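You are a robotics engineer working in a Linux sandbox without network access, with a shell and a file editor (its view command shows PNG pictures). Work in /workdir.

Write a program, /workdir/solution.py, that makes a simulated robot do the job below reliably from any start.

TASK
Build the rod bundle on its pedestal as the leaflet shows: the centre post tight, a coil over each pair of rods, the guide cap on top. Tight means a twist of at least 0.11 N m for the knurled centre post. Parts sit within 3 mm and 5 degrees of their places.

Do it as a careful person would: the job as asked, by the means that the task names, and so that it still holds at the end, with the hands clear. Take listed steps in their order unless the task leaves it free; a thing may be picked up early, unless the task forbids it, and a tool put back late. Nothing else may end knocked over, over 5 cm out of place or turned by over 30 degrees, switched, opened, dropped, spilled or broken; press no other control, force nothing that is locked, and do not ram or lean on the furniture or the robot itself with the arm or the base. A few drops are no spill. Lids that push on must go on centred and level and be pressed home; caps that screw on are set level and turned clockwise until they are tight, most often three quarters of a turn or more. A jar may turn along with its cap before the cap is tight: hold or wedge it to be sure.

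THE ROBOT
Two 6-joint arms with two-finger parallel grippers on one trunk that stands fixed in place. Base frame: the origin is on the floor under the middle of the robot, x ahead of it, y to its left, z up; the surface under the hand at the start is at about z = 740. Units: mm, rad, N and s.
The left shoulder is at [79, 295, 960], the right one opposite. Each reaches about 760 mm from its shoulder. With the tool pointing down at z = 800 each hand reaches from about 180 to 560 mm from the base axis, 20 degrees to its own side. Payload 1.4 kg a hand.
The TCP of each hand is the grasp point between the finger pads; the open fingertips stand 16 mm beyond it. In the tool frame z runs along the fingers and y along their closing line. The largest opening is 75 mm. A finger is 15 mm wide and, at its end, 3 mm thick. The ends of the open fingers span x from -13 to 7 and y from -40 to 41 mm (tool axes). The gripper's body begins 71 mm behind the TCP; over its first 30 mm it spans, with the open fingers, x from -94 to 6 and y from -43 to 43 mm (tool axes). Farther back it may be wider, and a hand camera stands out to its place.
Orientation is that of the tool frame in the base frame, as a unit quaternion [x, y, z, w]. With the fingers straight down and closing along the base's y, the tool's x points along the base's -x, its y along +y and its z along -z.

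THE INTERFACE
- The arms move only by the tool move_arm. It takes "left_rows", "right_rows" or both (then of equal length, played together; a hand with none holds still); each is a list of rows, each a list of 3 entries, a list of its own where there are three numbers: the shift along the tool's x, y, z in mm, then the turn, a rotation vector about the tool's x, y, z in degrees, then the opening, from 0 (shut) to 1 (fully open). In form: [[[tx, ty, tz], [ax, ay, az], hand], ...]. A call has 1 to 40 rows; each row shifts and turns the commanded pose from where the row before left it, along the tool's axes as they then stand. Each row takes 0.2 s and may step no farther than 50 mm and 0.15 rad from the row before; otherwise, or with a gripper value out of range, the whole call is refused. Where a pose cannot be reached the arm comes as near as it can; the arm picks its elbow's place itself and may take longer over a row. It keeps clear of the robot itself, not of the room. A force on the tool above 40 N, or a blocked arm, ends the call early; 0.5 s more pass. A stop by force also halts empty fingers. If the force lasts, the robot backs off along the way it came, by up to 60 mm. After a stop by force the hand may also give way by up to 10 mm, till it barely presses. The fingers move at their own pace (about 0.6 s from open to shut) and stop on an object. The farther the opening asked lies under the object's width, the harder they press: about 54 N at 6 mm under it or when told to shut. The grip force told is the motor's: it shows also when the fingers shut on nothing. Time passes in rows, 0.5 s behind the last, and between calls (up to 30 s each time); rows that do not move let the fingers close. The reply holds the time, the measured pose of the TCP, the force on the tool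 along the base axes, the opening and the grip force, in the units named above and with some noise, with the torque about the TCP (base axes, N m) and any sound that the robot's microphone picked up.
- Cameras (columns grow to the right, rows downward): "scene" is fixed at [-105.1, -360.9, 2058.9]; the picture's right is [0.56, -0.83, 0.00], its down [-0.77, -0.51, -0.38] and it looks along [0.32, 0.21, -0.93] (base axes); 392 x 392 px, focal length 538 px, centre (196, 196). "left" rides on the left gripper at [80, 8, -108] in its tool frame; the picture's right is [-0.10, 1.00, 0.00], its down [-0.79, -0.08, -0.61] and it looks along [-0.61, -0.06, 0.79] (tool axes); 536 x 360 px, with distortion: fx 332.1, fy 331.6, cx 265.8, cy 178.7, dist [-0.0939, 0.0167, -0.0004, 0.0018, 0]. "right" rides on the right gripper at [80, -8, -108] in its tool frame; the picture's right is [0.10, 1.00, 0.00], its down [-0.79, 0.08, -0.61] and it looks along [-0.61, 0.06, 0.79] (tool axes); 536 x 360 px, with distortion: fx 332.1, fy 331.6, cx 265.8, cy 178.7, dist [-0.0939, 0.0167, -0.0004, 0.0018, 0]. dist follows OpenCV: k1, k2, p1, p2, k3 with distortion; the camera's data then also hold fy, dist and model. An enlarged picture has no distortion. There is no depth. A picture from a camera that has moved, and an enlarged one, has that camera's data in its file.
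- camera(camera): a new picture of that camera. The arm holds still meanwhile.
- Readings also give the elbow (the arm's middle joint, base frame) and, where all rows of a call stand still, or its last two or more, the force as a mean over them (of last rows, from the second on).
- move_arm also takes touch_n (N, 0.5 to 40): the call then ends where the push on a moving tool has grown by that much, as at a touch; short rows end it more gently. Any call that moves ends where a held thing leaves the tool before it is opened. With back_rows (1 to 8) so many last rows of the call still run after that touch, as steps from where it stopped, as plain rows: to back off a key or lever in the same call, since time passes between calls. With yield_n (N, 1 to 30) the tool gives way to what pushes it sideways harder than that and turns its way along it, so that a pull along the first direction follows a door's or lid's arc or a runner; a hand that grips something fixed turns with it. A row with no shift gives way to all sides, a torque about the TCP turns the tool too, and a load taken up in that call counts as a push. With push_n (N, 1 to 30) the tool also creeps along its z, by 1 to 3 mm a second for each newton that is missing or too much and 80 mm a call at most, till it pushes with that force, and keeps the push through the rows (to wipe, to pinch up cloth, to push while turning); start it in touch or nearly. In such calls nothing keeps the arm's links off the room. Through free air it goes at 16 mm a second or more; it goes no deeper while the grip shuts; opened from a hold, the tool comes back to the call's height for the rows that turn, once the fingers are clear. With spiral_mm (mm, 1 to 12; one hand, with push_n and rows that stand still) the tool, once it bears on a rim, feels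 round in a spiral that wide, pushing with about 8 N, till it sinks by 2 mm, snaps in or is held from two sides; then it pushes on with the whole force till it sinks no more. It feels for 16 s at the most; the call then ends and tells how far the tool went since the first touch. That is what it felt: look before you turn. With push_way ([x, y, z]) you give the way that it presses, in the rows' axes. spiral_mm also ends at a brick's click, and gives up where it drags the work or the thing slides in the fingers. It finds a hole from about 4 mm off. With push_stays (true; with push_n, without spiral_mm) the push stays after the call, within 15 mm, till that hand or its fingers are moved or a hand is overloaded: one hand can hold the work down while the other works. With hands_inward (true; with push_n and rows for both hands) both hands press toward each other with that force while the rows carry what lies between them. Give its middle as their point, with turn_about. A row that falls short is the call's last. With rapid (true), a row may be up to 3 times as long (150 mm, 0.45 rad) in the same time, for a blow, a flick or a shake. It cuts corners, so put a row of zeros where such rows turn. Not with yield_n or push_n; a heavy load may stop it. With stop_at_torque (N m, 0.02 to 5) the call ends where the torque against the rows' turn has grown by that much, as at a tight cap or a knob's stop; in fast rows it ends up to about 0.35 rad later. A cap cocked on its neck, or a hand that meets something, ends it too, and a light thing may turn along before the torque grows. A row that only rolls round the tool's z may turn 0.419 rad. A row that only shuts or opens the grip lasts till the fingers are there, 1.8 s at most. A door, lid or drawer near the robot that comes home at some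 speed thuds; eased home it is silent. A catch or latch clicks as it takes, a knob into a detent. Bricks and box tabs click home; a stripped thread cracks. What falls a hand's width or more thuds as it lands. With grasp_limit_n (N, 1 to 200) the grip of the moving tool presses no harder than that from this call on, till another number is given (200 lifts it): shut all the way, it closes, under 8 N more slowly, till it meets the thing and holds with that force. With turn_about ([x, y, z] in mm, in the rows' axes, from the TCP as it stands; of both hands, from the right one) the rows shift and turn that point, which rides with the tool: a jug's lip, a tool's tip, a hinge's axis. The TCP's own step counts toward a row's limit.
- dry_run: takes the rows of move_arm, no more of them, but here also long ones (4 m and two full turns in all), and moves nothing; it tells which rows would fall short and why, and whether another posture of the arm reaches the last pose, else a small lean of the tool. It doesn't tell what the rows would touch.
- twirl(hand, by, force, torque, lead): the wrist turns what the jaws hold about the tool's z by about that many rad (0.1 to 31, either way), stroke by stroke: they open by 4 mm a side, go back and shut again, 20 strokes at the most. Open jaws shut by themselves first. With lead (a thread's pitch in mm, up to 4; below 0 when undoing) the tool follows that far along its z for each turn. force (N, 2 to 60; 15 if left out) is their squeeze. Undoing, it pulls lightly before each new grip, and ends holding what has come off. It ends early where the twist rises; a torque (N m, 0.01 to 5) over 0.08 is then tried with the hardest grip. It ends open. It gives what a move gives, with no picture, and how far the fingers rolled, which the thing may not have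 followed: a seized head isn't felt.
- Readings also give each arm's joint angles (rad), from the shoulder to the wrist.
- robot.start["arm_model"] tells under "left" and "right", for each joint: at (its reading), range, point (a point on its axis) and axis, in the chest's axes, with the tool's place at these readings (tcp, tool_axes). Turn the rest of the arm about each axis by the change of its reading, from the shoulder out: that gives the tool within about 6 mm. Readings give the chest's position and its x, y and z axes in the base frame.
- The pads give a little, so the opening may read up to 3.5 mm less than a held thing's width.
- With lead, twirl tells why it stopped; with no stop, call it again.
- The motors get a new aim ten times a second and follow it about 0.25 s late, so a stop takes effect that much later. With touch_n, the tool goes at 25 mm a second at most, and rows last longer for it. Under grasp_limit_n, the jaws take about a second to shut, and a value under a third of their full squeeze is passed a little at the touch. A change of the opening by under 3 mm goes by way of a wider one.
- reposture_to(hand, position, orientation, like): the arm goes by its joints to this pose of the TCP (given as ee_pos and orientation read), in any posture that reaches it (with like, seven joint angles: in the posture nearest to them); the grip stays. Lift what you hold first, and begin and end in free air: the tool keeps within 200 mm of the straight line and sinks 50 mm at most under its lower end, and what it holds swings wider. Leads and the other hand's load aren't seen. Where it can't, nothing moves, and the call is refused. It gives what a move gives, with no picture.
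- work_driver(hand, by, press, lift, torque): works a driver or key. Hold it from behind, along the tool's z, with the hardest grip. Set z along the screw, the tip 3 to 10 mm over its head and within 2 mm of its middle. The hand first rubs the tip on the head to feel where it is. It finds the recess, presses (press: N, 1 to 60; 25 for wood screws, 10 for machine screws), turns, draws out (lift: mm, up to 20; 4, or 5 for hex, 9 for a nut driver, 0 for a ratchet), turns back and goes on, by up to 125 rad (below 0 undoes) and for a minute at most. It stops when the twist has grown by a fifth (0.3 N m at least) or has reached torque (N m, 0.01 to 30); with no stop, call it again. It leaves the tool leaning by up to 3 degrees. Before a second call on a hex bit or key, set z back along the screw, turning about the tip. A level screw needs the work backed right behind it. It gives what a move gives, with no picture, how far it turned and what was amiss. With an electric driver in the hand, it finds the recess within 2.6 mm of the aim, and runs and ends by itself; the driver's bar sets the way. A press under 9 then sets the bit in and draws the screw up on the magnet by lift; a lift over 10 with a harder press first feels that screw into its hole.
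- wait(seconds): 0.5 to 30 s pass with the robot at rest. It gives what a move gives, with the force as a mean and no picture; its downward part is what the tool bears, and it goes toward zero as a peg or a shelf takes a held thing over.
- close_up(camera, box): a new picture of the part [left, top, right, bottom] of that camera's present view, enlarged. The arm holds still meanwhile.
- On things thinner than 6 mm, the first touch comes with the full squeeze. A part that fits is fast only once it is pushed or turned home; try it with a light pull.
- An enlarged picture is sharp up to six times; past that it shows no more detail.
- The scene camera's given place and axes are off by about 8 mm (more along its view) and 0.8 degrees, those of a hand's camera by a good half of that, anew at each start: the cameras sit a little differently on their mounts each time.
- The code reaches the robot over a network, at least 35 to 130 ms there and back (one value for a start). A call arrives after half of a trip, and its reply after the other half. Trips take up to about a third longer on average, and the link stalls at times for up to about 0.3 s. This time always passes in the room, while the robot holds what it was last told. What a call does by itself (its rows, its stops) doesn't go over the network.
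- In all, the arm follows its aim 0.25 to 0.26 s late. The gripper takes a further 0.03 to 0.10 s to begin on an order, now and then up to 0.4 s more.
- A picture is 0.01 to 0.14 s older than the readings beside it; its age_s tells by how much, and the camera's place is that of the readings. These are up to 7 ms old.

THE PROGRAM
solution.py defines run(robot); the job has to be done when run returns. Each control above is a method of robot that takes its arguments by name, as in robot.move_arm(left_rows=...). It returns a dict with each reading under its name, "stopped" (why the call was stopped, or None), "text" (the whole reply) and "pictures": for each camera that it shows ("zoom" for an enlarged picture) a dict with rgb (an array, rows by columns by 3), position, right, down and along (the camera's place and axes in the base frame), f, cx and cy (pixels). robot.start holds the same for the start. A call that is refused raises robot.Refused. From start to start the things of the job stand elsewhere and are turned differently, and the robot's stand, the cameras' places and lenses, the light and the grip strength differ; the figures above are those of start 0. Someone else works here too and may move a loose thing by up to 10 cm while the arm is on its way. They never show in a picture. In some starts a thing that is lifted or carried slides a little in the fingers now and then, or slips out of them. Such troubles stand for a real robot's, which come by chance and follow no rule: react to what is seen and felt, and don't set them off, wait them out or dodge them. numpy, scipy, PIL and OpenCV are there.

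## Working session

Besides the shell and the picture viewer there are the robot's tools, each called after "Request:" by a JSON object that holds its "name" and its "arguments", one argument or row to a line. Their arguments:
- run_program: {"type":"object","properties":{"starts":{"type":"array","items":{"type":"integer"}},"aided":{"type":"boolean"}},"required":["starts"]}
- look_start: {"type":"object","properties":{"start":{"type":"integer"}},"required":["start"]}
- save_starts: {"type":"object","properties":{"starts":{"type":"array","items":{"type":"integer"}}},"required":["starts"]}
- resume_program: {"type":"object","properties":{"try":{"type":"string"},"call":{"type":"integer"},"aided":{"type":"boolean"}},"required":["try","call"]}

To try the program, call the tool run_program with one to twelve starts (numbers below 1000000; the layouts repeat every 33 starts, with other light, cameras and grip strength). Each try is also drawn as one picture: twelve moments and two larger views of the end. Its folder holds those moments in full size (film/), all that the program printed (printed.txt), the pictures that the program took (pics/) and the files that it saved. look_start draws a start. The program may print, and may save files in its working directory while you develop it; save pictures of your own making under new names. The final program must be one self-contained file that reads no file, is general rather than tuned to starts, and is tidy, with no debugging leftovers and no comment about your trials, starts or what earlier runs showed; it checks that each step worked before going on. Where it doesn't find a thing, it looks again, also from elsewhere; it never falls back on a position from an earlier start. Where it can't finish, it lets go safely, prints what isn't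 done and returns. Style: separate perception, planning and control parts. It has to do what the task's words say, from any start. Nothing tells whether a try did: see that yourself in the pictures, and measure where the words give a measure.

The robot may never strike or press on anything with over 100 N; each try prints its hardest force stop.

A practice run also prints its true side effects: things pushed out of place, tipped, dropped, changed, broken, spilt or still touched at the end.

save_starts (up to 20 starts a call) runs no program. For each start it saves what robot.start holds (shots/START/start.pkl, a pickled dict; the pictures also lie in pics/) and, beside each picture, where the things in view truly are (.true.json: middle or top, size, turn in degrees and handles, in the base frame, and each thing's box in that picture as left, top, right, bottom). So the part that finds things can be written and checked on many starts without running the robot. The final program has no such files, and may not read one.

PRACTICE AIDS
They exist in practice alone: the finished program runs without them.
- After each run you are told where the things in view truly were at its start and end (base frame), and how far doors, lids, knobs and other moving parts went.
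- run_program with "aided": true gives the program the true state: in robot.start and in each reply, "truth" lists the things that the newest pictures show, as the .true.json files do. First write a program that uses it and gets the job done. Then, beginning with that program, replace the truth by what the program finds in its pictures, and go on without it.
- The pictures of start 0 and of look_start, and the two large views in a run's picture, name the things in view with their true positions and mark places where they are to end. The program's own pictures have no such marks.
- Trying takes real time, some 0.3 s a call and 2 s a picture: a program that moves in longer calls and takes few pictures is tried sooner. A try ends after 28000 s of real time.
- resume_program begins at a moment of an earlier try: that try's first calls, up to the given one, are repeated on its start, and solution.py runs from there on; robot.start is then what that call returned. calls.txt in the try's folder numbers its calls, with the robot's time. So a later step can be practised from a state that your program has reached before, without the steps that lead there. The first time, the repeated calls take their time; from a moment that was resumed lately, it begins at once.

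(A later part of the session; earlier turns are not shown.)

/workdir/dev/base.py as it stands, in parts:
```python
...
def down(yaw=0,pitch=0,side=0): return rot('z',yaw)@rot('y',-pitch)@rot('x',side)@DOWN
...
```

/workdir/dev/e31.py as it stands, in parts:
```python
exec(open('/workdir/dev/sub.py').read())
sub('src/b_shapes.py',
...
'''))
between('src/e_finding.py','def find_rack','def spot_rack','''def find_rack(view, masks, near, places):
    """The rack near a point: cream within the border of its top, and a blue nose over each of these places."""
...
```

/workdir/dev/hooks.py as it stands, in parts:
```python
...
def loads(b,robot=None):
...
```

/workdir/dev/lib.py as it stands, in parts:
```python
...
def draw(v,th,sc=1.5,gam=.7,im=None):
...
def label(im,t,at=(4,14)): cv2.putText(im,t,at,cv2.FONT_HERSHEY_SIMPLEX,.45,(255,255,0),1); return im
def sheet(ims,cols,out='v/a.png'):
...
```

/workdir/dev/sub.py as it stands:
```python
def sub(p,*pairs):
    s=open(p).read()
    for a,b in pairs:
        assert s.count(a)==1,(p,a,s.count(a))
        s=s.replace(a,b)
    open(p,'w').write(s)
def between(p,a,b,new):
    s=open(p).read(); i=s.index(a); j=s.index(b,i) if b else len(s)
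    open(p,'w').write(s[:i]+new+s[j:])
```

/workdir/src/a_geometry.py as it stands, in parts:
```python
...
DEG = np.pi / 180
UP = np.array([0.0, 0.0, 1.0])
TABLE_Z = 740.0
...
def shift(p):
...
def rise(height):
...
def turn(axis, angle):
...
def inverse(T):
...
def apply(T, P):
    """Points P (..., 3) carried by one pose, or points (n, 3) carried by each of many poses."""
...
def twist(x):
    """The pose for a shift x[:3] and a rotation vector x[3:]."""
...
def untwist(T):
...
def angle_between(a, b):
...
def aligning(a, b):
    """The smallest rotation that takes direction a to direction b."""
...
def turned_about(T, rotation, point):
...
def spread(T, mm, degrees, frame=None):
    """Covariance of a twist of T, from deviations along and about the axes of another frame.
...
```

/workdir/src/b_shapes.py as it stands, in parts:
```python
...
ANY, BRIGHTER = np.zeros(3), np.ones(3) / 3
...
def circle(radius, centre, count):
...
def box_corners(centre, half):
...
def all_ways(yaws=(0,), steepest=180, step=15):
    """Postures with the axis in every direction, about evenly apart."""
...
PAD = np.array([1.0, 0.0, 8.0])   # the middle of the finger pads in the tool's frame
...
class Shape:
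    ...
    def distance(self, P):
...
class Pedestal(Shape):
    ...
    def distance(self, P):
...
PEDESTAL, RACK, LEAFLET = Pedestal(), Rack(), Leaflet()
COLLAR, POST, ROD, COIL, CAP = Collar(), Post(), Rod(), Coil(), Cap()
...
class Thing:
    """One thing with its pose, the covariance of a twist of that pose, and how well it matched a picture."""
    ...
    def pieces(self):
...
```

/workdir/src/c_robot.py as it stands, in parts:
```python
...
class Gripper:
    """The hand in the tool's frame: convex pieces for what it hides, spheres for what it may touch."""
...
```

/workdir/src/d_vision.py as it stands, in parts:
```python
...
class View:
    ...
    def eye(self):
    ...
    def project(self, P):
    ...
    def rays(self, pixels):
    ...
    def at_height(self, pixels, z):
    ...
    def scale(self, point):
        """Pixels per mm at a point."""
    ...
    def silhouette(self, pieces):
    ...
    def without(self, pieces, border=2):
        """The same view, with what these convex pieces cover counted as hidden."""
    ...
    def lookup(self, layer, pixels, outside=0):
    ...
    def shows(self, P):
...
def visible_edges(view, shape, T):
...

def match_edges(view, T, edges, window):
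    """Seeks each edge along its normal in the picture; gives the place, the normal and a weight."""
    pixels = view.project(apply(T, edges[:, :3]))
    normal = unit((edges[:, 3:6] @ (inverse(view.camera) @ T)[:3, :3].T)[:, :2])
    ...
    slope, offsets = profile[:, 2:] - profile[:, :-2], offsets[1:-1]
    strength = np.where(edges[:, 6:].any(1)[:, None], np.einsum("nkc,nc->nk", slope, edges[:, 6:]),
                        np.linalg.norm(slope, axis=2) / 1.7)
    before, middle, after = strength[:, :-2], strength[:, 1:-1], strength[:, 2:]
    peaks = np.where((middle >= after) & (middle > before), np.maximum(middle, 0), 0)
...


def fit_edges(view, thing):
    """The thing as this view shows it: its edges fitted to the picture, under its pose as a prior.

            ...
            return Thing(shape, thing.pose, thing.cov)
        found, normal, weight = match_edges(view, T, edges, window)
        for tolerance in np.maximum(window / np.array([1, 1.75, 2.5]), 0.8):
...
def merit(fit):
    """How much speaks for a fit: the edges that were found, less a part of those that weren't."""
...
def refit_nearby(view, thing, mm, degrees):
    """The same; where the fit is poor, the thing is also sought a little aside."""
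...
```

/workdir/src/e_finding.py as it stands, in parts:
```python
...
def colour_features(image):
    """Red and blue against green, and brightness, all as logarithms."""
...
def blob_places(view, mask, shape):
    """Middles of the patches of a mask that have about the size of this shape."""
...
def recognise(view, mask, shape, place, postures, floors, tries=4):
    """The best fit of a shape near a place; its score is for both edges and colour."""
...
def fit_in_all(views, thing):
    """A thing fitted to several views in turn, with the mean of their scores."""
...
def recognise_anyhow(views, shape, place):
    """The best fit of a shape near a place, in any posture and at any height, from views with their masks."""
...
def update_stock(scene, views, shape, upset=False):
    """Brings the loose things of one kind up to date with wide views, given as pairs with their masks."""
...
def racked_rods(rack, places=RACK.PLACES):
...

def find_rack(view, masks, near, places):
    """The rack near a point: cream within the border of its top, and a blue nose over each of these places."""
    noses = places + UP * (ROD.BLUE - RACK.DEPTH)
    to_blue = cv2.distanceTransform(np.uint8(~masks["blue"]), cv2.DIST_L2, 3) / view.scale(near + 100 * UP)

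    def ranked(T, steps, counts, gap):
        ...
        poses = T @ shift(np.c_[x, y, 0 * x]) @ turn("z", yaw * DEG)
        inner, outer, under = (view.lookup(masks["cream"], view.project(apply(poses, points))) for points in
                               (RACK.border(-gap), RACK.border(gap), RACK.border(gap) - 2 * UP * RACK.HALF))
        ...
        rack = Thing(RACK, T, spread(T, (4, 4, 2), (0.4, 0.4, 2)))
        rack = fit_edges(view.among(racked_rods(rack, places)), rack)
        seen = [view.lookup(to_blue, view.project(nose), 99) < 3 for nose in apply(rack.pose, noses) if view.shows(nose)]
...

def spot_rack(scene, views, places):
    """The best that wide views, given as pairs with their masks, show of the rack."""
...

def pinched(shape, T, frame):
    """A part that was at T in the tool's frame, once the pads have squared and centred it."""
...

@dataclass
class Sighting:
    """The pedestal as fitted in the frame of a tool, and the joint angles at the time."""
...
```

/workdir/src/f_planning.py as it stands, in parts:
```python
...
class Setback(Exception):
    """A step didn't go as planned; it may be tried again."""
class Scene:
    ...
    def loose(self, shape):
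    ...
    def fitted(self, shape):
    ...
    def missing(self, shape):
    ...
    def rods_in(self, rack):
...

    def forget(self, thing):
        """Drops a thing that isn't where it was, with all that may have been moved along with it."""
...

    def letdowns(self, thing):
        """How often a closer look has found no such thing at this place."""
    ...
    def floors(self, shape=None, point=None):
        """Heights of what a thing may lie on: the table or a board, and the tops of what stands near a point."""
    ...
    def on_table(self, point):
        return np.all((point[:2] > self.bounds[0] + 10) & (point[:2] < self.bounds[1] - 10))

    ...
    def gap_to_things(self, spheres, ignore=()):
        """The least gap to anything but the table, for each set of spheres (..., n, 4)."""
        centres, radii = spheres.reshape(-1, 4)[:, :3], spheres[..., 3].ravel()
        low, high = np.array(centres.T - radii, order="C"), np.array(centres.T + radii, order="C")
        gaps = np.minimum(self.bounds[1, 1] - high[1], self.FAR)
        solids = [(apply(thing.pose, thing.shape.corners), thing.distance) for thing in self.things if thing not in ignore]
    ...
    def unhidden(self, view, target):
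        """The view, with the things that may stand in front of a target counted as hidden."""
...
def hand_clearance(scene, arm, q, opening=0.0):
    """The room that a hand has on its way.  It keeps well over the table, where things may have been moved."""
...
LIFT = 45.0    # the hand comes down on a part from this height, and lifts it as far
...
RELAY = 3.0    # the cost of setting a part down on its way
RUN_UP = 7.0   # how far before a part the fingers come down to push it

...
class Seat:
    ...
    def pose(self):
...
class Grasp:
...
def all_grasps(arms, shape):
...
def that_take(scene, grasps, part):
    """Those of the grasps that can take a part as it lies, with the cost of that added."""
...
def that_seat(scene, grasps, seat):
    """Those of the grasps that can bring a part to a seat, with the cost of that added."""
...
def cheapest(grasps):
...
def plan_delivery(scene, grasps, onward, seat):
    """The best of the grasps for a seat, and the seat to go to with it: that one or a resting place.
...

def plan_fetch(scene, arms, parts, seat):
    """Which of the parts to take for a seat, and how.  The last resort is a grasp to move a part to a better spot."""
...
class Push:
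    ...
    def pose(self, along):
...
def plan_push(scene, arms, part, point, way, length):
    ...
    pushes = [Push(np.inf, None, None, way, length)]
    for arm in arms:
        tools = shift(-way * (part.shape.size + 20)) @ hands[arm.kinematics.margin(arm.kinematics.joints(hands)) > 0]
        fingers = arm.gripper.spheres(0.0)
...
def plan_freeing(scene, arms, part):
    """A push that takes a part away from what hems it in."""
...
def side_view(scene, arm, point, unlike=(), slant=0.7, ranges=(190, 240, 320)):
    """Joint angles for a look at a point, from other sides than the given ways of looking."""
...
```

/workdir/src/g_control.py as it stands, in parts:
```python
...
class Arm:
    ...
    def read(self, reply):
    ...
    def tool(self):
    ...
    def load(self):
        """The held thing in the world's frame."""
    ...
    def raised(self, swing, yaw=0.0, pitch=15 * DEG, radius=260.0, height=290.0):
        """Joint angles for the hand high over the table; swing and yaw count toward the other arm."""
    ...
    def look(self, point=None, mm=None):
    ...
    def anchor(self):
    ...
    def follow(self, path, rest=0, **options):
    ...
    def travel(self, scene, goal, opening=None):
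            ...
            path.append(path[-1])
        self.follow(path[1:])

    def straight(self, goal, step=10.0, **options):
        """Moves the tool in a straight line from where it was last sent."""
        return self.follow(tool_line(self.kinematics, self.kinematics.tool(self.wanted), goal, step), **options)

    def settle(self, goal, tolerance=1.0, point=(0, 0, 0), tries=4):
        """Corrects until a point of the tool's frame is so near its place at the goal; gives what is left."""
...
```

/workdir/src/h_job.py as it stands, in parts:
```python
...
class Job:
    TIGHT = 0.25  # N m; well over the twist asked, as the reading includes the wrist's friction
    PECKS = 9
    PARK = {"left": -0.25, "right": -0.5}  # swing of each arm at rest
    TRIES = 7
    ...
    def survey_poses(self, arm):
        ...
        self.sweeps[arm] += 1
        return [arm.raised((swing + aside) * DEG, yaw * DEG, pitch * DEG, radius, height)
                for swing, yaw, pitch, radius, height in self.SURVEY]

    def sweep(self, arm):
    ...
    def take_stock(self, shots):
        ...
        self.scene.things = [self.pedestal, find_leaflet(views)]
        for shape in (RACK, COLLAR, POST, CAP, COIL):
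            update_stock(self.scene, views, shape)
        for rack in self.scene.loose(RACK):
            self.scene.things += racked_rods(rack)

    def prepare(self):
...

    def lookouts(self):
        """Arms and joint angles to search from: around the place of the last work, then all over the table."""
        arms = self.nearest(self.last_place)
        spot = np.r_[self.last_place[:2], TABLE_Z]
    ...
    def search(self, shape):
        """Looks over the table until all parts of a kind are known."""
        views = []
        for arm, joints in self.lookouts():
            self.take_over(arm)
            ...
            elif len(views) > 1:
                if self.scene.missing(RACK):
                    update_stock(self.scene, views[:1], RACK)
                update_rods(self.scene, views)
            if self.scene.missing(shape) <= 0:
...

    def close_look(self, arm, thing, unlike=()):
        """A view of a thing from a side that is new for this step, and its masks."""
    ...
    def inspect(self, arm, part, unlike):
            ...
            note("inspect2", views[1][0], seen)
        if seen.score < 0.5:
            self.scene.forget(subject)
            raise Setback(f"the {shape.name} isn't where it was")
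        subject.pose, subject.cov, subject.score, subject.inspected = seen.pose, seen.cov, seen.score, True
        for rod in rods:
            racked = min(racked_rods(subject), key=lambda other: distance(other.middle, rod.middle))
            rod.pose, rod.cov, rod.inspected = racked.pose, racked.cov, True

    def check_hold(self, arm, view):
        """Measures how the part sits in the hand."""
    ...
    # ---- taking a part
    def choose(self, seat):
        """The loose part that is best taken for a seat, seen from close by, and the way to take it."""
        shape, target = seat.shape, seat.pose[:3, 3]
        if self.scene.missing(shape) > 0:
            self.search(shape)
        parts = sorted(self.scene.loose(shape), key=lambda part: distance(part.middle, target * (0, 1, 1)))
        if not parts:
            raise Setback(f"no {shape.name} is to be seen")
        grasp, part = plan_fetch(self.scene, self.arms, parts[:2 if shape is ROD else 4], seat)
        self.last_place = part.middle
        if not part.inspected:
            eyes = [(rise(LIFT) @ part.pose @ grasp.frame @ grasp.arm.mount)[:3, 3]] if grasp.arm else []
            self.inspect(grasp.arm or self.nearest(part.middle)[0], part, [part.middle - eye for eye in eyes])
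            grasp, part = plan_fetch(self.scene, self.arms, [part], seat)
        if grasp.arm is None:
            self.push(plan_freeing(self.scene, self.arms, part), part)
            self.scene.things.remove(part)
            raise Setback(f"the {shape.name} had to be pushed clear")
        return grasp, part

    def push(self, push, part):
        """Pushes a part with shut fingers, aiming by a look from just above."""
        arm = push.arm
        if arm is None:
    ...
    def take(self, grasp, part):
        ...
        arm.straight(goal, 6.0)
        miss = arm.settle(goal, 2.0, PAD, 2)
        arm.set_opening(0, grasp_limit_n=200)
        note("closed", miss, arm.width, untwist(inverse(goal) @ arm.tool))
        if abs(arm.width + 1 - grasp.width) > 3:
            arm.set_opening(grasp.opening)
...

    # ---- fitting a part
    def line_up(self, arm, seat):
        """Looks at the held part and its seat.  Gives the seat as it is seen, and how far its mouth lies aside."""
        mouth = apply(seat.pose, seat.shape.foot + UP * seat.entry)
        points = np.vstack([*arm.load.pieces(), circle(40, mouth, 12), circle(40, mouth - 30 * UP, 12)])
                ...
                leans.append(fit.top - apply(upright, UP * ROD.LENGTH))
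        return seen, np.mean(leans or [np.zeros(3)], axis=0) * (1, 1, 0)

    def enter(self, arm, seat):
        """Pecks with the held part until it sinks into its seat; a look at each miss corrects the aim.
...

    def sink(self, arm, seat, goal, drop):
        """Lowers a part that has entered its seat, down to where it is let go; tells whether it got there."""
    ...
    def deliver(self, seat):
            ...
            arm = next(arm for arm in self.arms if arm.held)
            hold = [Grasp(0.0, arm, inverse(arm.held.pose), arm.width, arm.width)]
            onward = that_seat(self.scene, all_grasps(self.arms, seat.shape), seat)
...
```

```bash
cd /workdir && cat > dev/e32.py <<'E'
exec(open('/workdir/dev/sub.py').read())
# ---- vision
sub('src/d_vision.py',
('''def match_edges(view, T, edges, window):
    """Seeks each edge along its normal in the picture; gives the place, the normal and a weight."""
''','''def match_edges(view, T, edges, window, shadowed=False):
    """Seeks each edge along its normal in the picture; gives the place, the normal and a weight.

    A shadowed thing is told from green or blue ground by its hue alone."""
'''),
('''    strength = np.where(edges[:, 6:].any(1)[:, None], np.einsum("nkc,nc->nk", slope, edges[:, 6:]),
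                        np.linalg.norm(slope, axis=2) / 1.7)
''','''    strength = np.linalg.norm(slope, axis=2) / 1.7
    if shadowed:
        hue = 100 * np.log(np.maximum(profile[..., 1], 5) / np.maximum(profile[..., 0], 5))
        strength = np.where(hue.max(1, keepdims=True) > 12, hue[:, 2:] - hue[:, :-2], strength)
    strength = np.where(edges[:, 6:].any(1)[:, None], np.einsum("nkc,nc->nk", slope, edges[:, 6:]), strength)
'''),
('found, normal, weight = match_edges(view, T, edges, window)','found, normal, weight = match_edges(view, T, edges, window, shape is ROD and T[2, 2] < 0.6)'))
# ---- finding
sub('src/e_finding.py',
('''def find_rack(view, masks, near, places):
    """The rack near a point: cream within the border of its top, and a blue nose over each of these places."""
    noses = places + UP * (ROD.BLUE - RACK.DEPTH)
''','''def find_rack(scene, view, masks, near, places):
    """The rack near a point: cream within the border of its top, and a blue nose over each of these places."""
    noses = places + UP * (ROD.BLUE - RACK.DEPTH)
    cream = masks["cream"] & (view.silhouette(scene.fitted(PEDESTAL)[0].pieces()) == 0)
    others = [thing for thing in scene.things if scene.holder(thing).shape is not RACK]
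'''),
('view.lookup(masks["cream"], view.project(apply(poses, points))) for','view.lookup(cream, view.project(apply(poses, points))) for'),
('view.among(racked_rods(rack, places)), rack)','view.among(others + racked_rods(rack, places)), rack)'))
between('src/e_finding.py','def spot_rack','def pinched','''def spot_rack(scene, views):
    """The full rack, from the wide view that shows it best."""
    backdrop = [piece for thing in scene.things if thing.fitted for piece in thing.pieces()]
    best = Thing(RACK, np.eye(4))
    for view, masks in views:
        for place in blob_places(view, masks["cream"] & (view.without(backdrop, 4).hidden == 0), RACK):
            if scene.on_table(place) and merit(best) < 65:
                best = max(best, find_rack(scene, view, masks, place, RACK.PLACES), key=merit)
    return best


def bar_likeness(view):
    """For each pixel, from 0 to 1, how clearly it lies on a bar about as wide as a rod: a dark one or a less green one."""
    size = int(4.5 * ROD.RADIUS * view.scale(view.at_height(view.centre, TABLE_Z))) | 1
    disc = cv2.getStructuringElement(cv2.MORPH_ELLIPSE, (size, size))
    red, _, light = colour_features(view.image)
    dark, ground = cv2.morphologyEx(light, cv2.MORPH_BLACKHAT, disc), cv2.morphologyEx(red, cv2.MORPH_OPEN, disc)
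    bar = np.where(ground < -0.12, (red - ground) / 0.16, dark / 0.3)
    return np.clip(bar - 0.2, 0, 1) * (view.hidden == 0)


def trace_rod(scene, views, pixel):
    """The rod whose nose the first view shows at a pixel, along whichever way all views show a bar."""
    view, postures = views[0][0], all_ways(steepest=120, step=3)
    ray, poses = view.rays(pixel), []
    for floor in [TABLE_Z] + scene.floors(ROD, view.at_height(pixel, TABLE_Z)):
        height = floor + ROD.RADIUS + np.maximum(*np.outer((ROD.BLUE, ROD.BLUE - ROD.LENGTH), postures[:, 2, 2]))
        poses.append(shift(view.eye + np.outer((height - view.eye[2]) / ray[2], ray)) @ postures @ rise(-ROD.BLUE))
    poses = np.vstack(poses)
    body, beyond, nose = (apply(poses, np.outer(heights, UP)) for heights in (np.arange(3, 96, 6), (-7, -12, -17), [ROD.BLUE]))
    votes = 1.5 * (abs(poses[:, 2, 2]) < 0.01)
    for other, masks in views:
        slack = np.ones((1 if other is view else int(5 * other.scale(nose[0, 0])) | 1,) * 2, np.uint8)
        bars, blue = cv2.dilate(bar_likeness(other), slack), cv2.dilate(np.uint8(masks["blue"]), slack)
        votes += (other.lookup(bars, other.project(body)).sum(1) - other.lookup(bars, other.project(beyond)).sum(1)
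                  + 4 * other.lookup(blue, other.project(nose))[:, 0]) * (1 if other is view else 0.6)
    fits = [fit_edges(view, Thing(ROD, T, spread(T, 2, (2, 2, 0.1), T @ rise(ROD.BLUE))))
            for T in poses[np.argsort(-votes)[:5]]]
    return max(fits, key=merit)


def stray_noses(scene, view, masks, known):
    """The pixels at which a view shows a blue nose that isn't one of these rods'."""
    hidden = [box_corners(*scene.SHELF), *scene.fitted(LEAFLET)[0].pieces()]
    hidden += [apply(rod.pose, np.vstack([circle(8, UP * z, 8) for z in (ROD.NOSE - 3, ROD.LENGTH + 3)])) for rod in known]
    blue = cv2.morphologyEx(np.uint8(masks["blue"]), cv2.MORPH_CLOSE, np.ones((3, 3), np.uint8))
    _, _, stats, centres = cv2.connectedComponentsWithStats(blue * (view.without(hidden, 3).hidden == 0))
    places = view.at_height(centres, TABLE_Z)
    return [centre for area, centre, place in zip(stats[1:, cv2.CC_STAT_AREA], centres[1:], places[1:])
            if scene.on_table(place) and 25 < area / view.scale(place) ** 2 < 400]


def update_rods(scene, views):
    """Adds the missing rods that wide views show: standing in the rack, or strayed."""
    for rod in racked_rods(scene.loose(RACK)[0]):
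        nose = apply(rod.pose, UP * ROD.BLUE)
        votes = [view.lookup(masks["blue"], view.project(circle(2, nose, 6))).any()
                 for view, masks in views if view.shows(nose)]
        if (scene.missing(ROD) > 0 and len(votes) > 1 and all(votes)
                and all(distance(other.middle, rod.middle) > 15 for other in scene.loose(ROD))):
            scene.things.append(rod)
    for first, (view, masks) in enumerate(views):
        fits = [trace_rod(scene, views[first:] + views[:first], pixel)
                for pixel in stray_noses(scene, view, masks, scene.loose(ROD) + scene.fitted(ROD))[:3]]
        for fit in sorted(fits, key=merit, reverse=True)[:max(scene.missing(ROD), 0)]:
            if fit.score > 0.6 + 0.1 * scene.letdowns(fit) and fit.found > 35:
                scene.things.append(fit)


''')
sub('src/e_finding.py',
('''@dataclass
class Sighting:''','''def shows_foot(view, T):
    """Whether the lower end of a rod at T is to be seen, and so isn't in a hole."""
    edges = visible_edges(view, ROD, T)
    edges = edges[edges[:, 2] == 0]
    if len(edges) < 6:
        return False
    edges[:, 6:] = BRIGHTER
    found, normal, weight = match_edges(view, T, edges, 2)
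    error = ((found - view.project(apply(T, edges[:, :3]))) * normal).sum(1)
    return np.mean((weight > 0.9) & (abs(error) < 1.5)) > 0.7


def with_foot_at(T, foot):
    """The pose of a held rod, swung and slid in the pads so that its lower end is at a point."""
    swung = turned_about(T, aligning(T[:3, 3] - PAD, foot - PAD), PAD)
    return pose(swung[:3, :3], foot)


@dataclass
class Sighting:'''))
# ---- planning
between('src/f_planning.py','    def forget(self','    def letdowns','''    def places_taken(self, rack):
        feet = [apply(inverse(rack.pose), rod.pose[:3, 3]) for rod in self.rods_in(rack)]
        return RACK.PLACES[np.array([np.argmin(distance(RACK.PLACES, foot)) for foot in feet], int)]

    def move_rack(self, rack, seen):
        """Takes over a new fit of the rack; the rods in it go along."""
        for rod, moved in zip(self.rods_in(rack), racked_rods(seen, self.places_taken(rack))):
            rod.pose, rod.cov, rod.inspected = moved.pose, moved.cov, True
        rack.pose, rack.cov = seen.pose, seen.cov

    def forget(self, thing):
        self.gone.append(thing)
        self.things.remove(thing)

    def distrust(self, thing):
        """A thing wasn't seen as expected.  It is to be inspected anew; the second time, it is forgotten."""
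        for other in [thing, *self.rods_in(self.holder(thing))]:
            other.inspected = False
        if self.letdowns(thing):
            self.things.remove(thing)
        self.gone.append(replace(thing))

''')
sub('src/f_planning.py',
('return np.all((point[:2] > self.bounds[0] + 10) & (point[:2] < self.bounds[1] - 10))',
 'return np.all((point[:2] > self.bounds[0] + (5, 50)) & (point[:2] < np.minimum(self.bounds[1] - 20, 850)))'),
('gaps = np.minimum(self.bounds[1, 1] - high[1], self.FAR)','gaps = np.minimum(np.minimum(self.bounds[1, 1] - high[1], low[1] - self.bounds[0, 1]), self.FAR)'),
('''        """The least gap to anything but the table, for each set of spheres (..., n, 4)."""''','''        """The least gap to anything but the table, for each set of spheres (..., n, 4).  Its sides count as walls."""'''),
('''RUN_UP = 7.0 ''','''SWING = 85.0   # how much higher a rod is lifted for it to swing upright
RUN_UP = 7.0 '''))
between('src/f_planning.py','def plan_fetch','@dataclass\nclass Push','''def can_swing(part, pad):
    """Whether a part is a lying rod that would swing upright about pads at this point of it."""
    return part.shape is ROD and part.tilt > 45 * DEG and pad[2] > 90


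def plan_fetch(scene, arms, parts, seat):
    """Which of the parts to take for a seat, and how.  The last resort is a grasp to move a part to a better spot."""
    grasps = all_grasps(arms, seat.shape)
    onward = that_seat(scene, grasps, seat)
    least = cheapest(onward).cost
    options = [(cheapest(that_take(scene, onward, part)), part) for part in parts]
    for part in parts:
        if min(grasp.cost for grasp, _ in options) > least + RELAY + 8:
            possible = that_take(scene, grasps, part)
            swinging = cheapest(grasp for grasp in possible if can_swing(part, apply(grasp.frame, PAD)))
            options.append((replace(swinging, cost=swinging.cost + least), part))
            options.append((plan_delivery(scene, possible, onward, seat)[0], part))
            options.append((replace(cheapest(possible), cost=cheapest(possible).cost + 100), part))
    return min(options, key=lambda option: option[0].cost)


''')
# ---- control
sub('src/g_control.py',
('''        self.follow(path[1:])
''','''        try:
            self.follow(path[1:])
        except Stopped:
            reached = int(np.argmin(distance(path, self.joints)))
            self.follow(path[max(reached - 4, 0):max(reached, 1)][::-1], may_stop=True)
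            raise
'''))
# ---- job
sub('src/h_job.py',
('''        return [arm.raised((swing + aside) * DEG, yaw * DEG, pitch * DEG, radius, height)
                for swing, yaw, pitch, radius, height in self.SURVEY]
''','''        q = np.array([arm.raised((swing + aside) * DEG, yaw * DEG, pitch * DEG, radius, height)
                      for swing, yaw, pitch, radius, height in self.SURVEY])
        return q[hand_clearance(self.scene, arm, q, Gripper.FULL) > 15]
'''),
('''        for shape in (RACK, COLLAR, POST, CAP, COIL):
            update_stock(self.scene, views, shape)
        for rack in self.scene.loose(RACK):
            self.scene.things += racked_rods(rack)
''','''        for shape in (COLLAR, POST, CAP, COIL):
            update_stock(self.scene, views, shape)
        rack = spot_rack(self.scene, views)
        if merit(rack) < 15:
            raise Setback("the rack isn't seen")
        self.scene.things += [rack, *racked_rods(rack)]
'''),
('''    def lookouts(self):
        """Arms and joint angles to search from: around the place of the last work, then all over the table."""
''','''    def lookouts(self, everywhere):
        """Arms and joint angles to search from: around the place of the last work, then maybe all over the table."""
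'''),
('''        for arm in arms:
            for joints in self.survey_poses(arm):''','''        for arm in arms if everywhere else ():
            for joints in self.survey_poses(arm):'''),
('''        """Looks over the table until all parts of a kind are known."""
        views = []
        for arm, joints in self.lookouts():''','''        """Looks over the table until all parts of a kind are known."""
        views = []
        for arm, joints in self.lookouts(shape is not ROD or not self.scene.loose(ROD)):'''),
('''                if self.scene.missing(RACK):
                    update_stock(self.scene, views[:1], RACK)
''',''))
between('src/h_job.py','    def close_look','    def check_hold','''    def look_aside(self, arm, point, unlike, mm, *view_options):
        """A picture of a point from a side that is new for this step."""
        self.take_over(arm)
        arm.travel(self.scene, side_view(self.scene, arm, point, [*unlike, *self.ways], *view_options), Gripper.FULL)
        view = arm.look(point, mm)
        self.ways.append(point - view.eye)
        return view

    def close_look(self, arm, part, unlike=()):
        """A view of a part, with what stands in front of it hidden, and its masks."""
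        view = self.scene.unhidden(self.look_aside(arm, part.middle, unlike, 60 + 1.3 * part.shape.size), part)
        return view, arm.palette.masks(view)

    def inspect_rack(self, arm, rack, unlike):
        view = self.look_aside(arm, rack.middle + 45 * UP, unlike, 350, 0.5, (230, 280))
        seen = find_rack(self.scene, view, arm.palette.masks(view), rack.middle, self.scene.places_taken(rack))
        note("rack", view, seen, (replace(rack),))
        if seen.score < 0.72 or seen.found < 40:
            raise Setback("the rack isn't seen clearly")
        self.scene.move_rack(rack, seen)

    def inspect_stray(self, arm, rod, unlike):
        """How a rod lies that isn't in the rack, from two sides."""
        views = [self.close_look(arm, rod, unlike) for _ in range(2)]
        known = [other for other in self.scene.things if other.shape is ROD and other is not rod]
        fits = [trace_rod(self.scene, pair, pixel) for pair in (views, views[::-1])
                for pixel in stray_noses(self.scene, *pair[0], known)[:2]]
        seen = max(fits or [Thing(ROD, rod.pose)], key=lambda fit: merit(fit) - distance(fit.middle, rod.middle) / 5)
        note("stray1", views[0][0], seen, (views, replace(rod)))
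        note("stray2", views[1][0], seen)
        return seen

    def inspect_part(self, arm, part, unlike):
        """How a part lies; if one look leaves that open, from two sides."""
        shape = part.shape
        view, masks = first = self.close_look(arm, part, unlike)
        seen = refit_nearby(view, part, 1.5, 1.5)
        note("inspect", view, seen, (replace(part),))
        for postures in (shape.postures, shape.upsets):
            if seen.score < 0.88 and len(postures):
                other = recognise(view, masks[shape.colour], shape, part.middle, postures, self.scene.floors(shape, part.middle))
                seen = max(seen, other or seen, key=merit)
                note("inspect", view, seen)
        if seen.score < 0.85 and masks[shape.colour].any():
            part.pose = seen.pose if seen.score > 0.5 else part.pose
            views = [first, self.close_look(arm, part)]
            fits = [fit_in_all([view for view, _ in views], seen)]
            if fits[0].score < 0.85:
                fits.append(recognise_anyhow(views, shape, seen.middle) or fits[0])
            seen = max(fits, key=merit)
            note("inspect1", views[0][0], seen)
            note("inspect2", views[1][0], seen)
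        return seen

    def inspect(self, arm, part, unlike):
        """Finds out from close by how a part lies.  For a rod in the rack, the rack tells that."""
        holder = self.scene.holder(part)
        if holder is not part:
            return self.inspect_rack(arm, holder, unlike)
        seen = (self.inspect_stray if part.shape is ROD else self.inspect_part)(arm, part, unlike)
        if seen.score < 0.5:
            self.scene.forget(part)
            raise Setback(f"the {part.shape.name} isn't where it was")
        part.pose, part.cov, part.score, part.inspected = seen.pose, seen.cov, seen.score, True

''')
between('src/h_job.py','    def choose','    def push(self','''    def choose(self, seat):
        """The loose part that is best taken for a seat, seen from close by, and the way to take it."""
        shape, scene = seat.shape, self.scene
        if scene.missing(shape) > 0:
            self.search(shape)
        if not scene.loose(shape):
            raise Setback(f"no {shape.name} is to be seen")
        while True:
            parts = sorted(scene.loose(shape), key=lambda part: scene.holder(part) is not part)
            grasp, part = plan_fetch(scene, self.arms, parts, seat)
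            self.last_place = part.middle
            if part.inspected:
                break
            eyes = [(rise(LIFT) @ part.pose @ grasp.frame @ grasp.arm.mount)[:3, 3]] if grasp.arm else []
            self.inspect(grasp.arm or self.nearest(part.middle)[0], part, [part.middle - eye for eye in eyes])
        if grasp.arm is None and scene.holder(part) is part:
            self.push(plan_freeing(scene, self.arms, part), part)
            scene.things.remove(part)
        if grasp.arm is None:
            raise Setback(f"the {shape.name} can't be taken as it lies")
        return grasp, part

''')
sub('src/h_job.py',
('''        if seen.score < 0.5:
            self.scene.forget(part)
            raise Setback(f"the {shape.name} isn't where it was")
        part.pose, part.cov, part.inspected = seen.pose, seen.cov, False
        goal = part.pose @ grasp.frame
''','''        if seen.score < (0.5 if self.scene.letdowns(part) else 0.72):
            self.scene.distrust(part)
            raise Setback(f"the {shape.name} isn't seen where it was")
        part.pose, part.cov, part.inspected = seen.pose, seen.cov, False
        goal = part.pose @ grasp.frame
'''),
('''        miss = arm.settle(goal, 2.0, PAD, 2)
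''','''        miss = arm.settle(goal, 2.0, PAD, 2)
        if shape is ROD and part.tilt > 80 * DEG:
            arm.straight(rise(-5.0) @ arm.kinematics.tool(arm.wanted))
'''),
('''    # ---- fitting a part
    def line_up(self, arm, seat):
        """Looks at the held part and its seat.  Gives the seat as it is seen, and how far its mouth lies aside."""
''','''    def swing_upright(self, arm):
        """Lifts a rod that was taken lying with so light a grip that its own weight swings it down."""
        arm.set_opening(0, grasp_limit_n=self.LIGHT_GRIP)
        arm.anchor()
        arm.straight(rise(SWING) @ arm.tool, 4.0, rest=5)
        arm.set_opening(0, grasp_limit_n=200)
        view = self.among(arm.look(), arm.held)
        arm.held = fit_swung(view, arm.tool, arm.held)
        note("swung", view, arm.load, (arm.tool, arm.held), arm.width)
        self.check_hold(arm, view)

    # ---- fitting a part
    def line_up(self, arm, seat):
        """Looks at the held part and its seat.  Gives the view, the seat as seen, and how far its mouth lies aside."""
'''),
('        return seen, np.mean(leans','        return view, seen, np.mean(leans'),
('''    PECKS = 9
''','''    LIGHT_GRIP = 1.5  # N
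    PECKS = 9
'''),
('''            hold = [Grasp(''','''            if can_swing(arm.load, apply(inverse(arm.held.pose), PAD)):
                self.swing_upright(arm)
            hold = [Grasp('''))
between('src/h_job.py','    def enter(self','    def sink','''    def touching_foot(self, arm, view, level):
        """Where the lower end of a rod is that was pressed down at a level; nothing if it has gone into a hole.

        One picture leaves open how far away that end is.  Now its height tells."""
        foot = arm.load.pose[:3, 3]
        if foot[2] < level - 1 and not shows_foot(view, arm.load.pose):
            return None
        if abs(foot[2] - level) < 13:
            touching = view.at_height(view.project(foot), level)
            if abs(foot[2] - level) > 3 and distance(touching, foot) < 25:
                arm.held = replace(arm.held, pose=with_foot_at(arm.held.pose, apply(inverse(arm.tool), touching)))
                note("grounded", view, arm.load, touching - foot)
            return touching
        return foot

    def enter(self, arm, seat):
        """Pecks with the held part until it sinks into its seat; a look at each miss corrects the aim.

        Gives the seat as it was last seen and the pose of the tool for it, or nothing."""
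        before = arm.load
        view, seen, aside = self.line_up(arm, seat)
        aim = shift(aside) @ rise(seat.entry) @ seen.pose @ inverse(arm.held.pose)
        inside, lowest = max(seat.entry - 5, seat.entry / 2, 3), aim[2, 3] - 10
        arm.anchor()
        for peck in range(self.PECKS):
            if distance(arm.load.middle, before.middle) > 5 or angle_between(arm.load.pose[:3, 2], before.pose[:3, 2]) > 4 * DEG:
                break
            arm.peck(aim)
            note("peck", arm.load.pose[:3, 3] - (rise(seat.entry) @ seen.pose)[:3, 3], arm.force)
            if inside < seen.height(arm.load) < inside + 2.5:
                arm.straight(rise(-9.0) @ aim)
                note("more", arm.load.pose[:3, 3] - (rise(seat.entry) @ seen.pose)[:3, 3], arm.force)
            before = arm.load
            if seat.shape is ROD or seen.height(arm.load) >= inside:
                view, seen, aside = self.line_up(arm, seat)
            mouth, foot = apply(seen.pose, seat.shape.foot + UP * seat.entry) + aside, apply(arm.load.pose, seat.shape.foot)
            touching = self.touching_foot(arm, view, mouth[2]) if seat.shape is ROD else foot
            if seen.height(arm.load) < inside:
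                return seen, shift(-aside / 2) @ rise(-seat.entry) @ aim
            stray = 1.1 * np.sqrt(max(peck - 1, 0)) * turn("z", 2.4 * peck)[:3, 0]
            if touching is None or touching[2] > mouth[2] + 2.5:
                aim = rise(max(-4.0, lowest - aim[2, 3])) @ aim
            miss = (foot - mouth if touching is None else touching - mouth - stray) * (1, 1, 0)
            yaw = untwist(inverse(arm.load.pose) @ seen.pose)[5]
            note("miss", miss, yaw / DEG, touching is None)
            aim = shift(-miss) @ turned_about(aim, turn("z", yaw), foot)
        return None, None

''')
sub('src/e_finding.py',
('''def shows_foot(''','''def fit_swung(view, tool, held):
    """A held rod, in the tool's frame, that has swung about the pads by an unknown angle toward the upright."""
    T, pad = tool @ held.pose, apply(tool, PAD)
    way = np.sign(np.cross(T[:3, 2], UP) @ tool[:3, 1]) * tool[:3, 1]
    starts = [turned_about(T, twist(np.r_[0, 0, 0, way * swing * DEG]), pad) for swing in range(0, 110, 3)]
    best = max((fit_edges(view, Thing(ROD, start, spread(start, (2, 0.5, 1.5), (1, 2, 1), tool @ shift(PAD))))
                for start in starts), key=lambda fit: fit.score * min(fit.found, 30))
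    return replace(best, pose=inverse(tool) @ best.pose)


def shows_foot('''))
E
python dev/e32.py && cat > dev/p9.py <<'E'
exec(open('/workdir/dev/lib.py').read())
def note(*a): pass
n,job=loads(open('runs/027_start58/job_385.pkl','rb').read()); sc=job.scene
sc.things=[t for t in sc.things if t.fitted or t.shape is not ROD]
N=loads(open('runs/027_start58/notes.pkl','rb').read())
start,log=pickle.load(open('runs/027_start58/log.pkl','rb'))
def truth(n):
    return [t['centre'] for t in log[n-1][2]['truth'] if 'tipped' in t['name'] and t['centre'][2]<800]
pal=job.arms[0].palette
S=[(n,v) for tag,n,v,*_ in N if tag=='search' and n>215]
ims=[]
for (n0,a),(n1,b) in zip(S,S[1:]):
    if n1-n0>4: continue
    views=[(v,pal.masks(v)) for v in (b,a)]
    t=time.time(); px=stray_noses(sc,*views[0],sc.fitted(ROD))
    if n1<380: px=[p for p in px if b.at_height(p,744)[0]>640 and abs(b.at_height(p,744)[1]-50)<40]
    for p in px[:3]:
        f=trace_rod(sc,views,p); print(n1,truth(n1),f.middle-(8.5,0,0),round(f.tilt/DEG),round(f.score,2),f.found,round(time.time()-t,1))
        if n1>380: ims+=[label(draw(b,f,1.),str(n1)),np.uint8(np.dstack([bar_likeness(b)]*3)*255)]
    if not px: print(n1,truth(n1),'none')
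sheet(ims[:12],3)
E
python dev/p9.py
```

```text
221 [[666.0, 106.0, 744.0]] none
223 [[666.0, 106.0, 744.0]] none
225 [[666.0, 106.0, 744.0]] none
227 [[666.0, 106.0, 744.0]] none
229 [[666.0, 106.0, 744.0]] none
231 [[666.0, 106.0, 744.0]] none
233 [[666.0, 106.0, 744.0]] none
236 [[666.0, 106.0, 744.0]] none
295 [[666.0, 106.0, 744.0]] [669.55 105.15 740.39] 88 0.89 84 0.1
404 [[642.0, 78.0, 744.0]] [641.33  79.58 746.34] 93 0.94 89 0.1
422 [[602.0, 114.0, 744.0]] [606.95 115.88 740.92] 88 0.85 82 0.1
440 [[576.0, 127.0, 744.0]] none
454 [[597.0, 136.0, 744.0]] none
456 [[597.0, 136.0, 744.0]] none
474 [[615.0, 143.0, 744.0]] none
482 [[615.0, 143.0, 744.0]] none
484 [[615.0, 143.0, 744.0]] [616.1  144.71 744.52] 94 0.94 97 0.1
```

View /workdir/v/a.png

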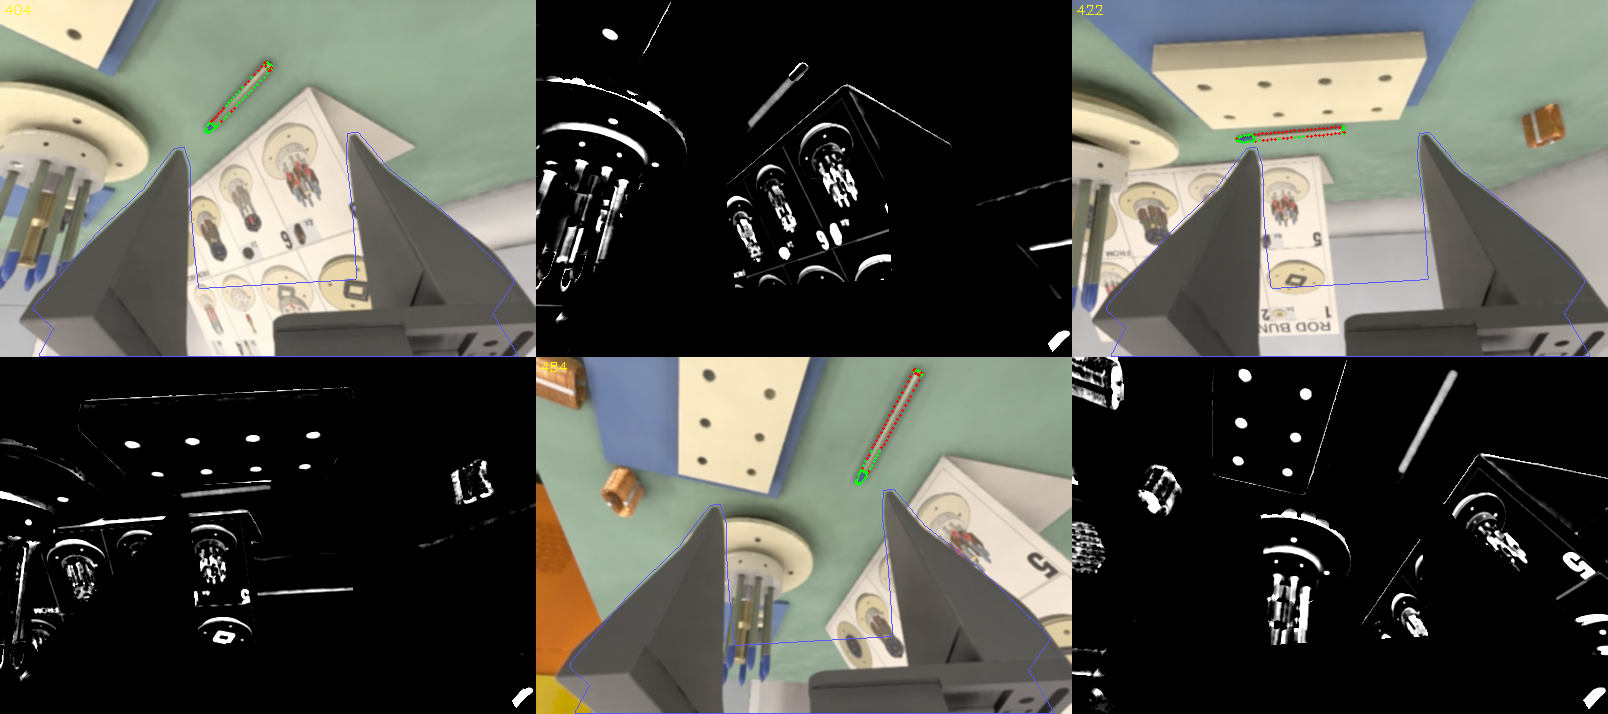

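```bash
cd /workdir && cat > dev/p10.py <<'E'
exec(open('/workdir/dev/lib.py').read())
n,job=loads(open('runs/027_start58/job_385.pkl','rb').read()); sc=job.scene
N=loads(open('runs/027_start58/notes.pkl','rb').read())
pal=job.arms[0].palette
ims=[]
for tag,n,v,*_ in N:
    if tag=='search' and n in (219,221,223,440,454,456,474,482,484):
        im=draw(v,None,1.); m=pal.masks(v)['blue']; im[m]=(255,0,255); ims.append(label(im,str(n)))
sheet(ims,3)
E
python dev/p10.py
```

```text
(no output)
```

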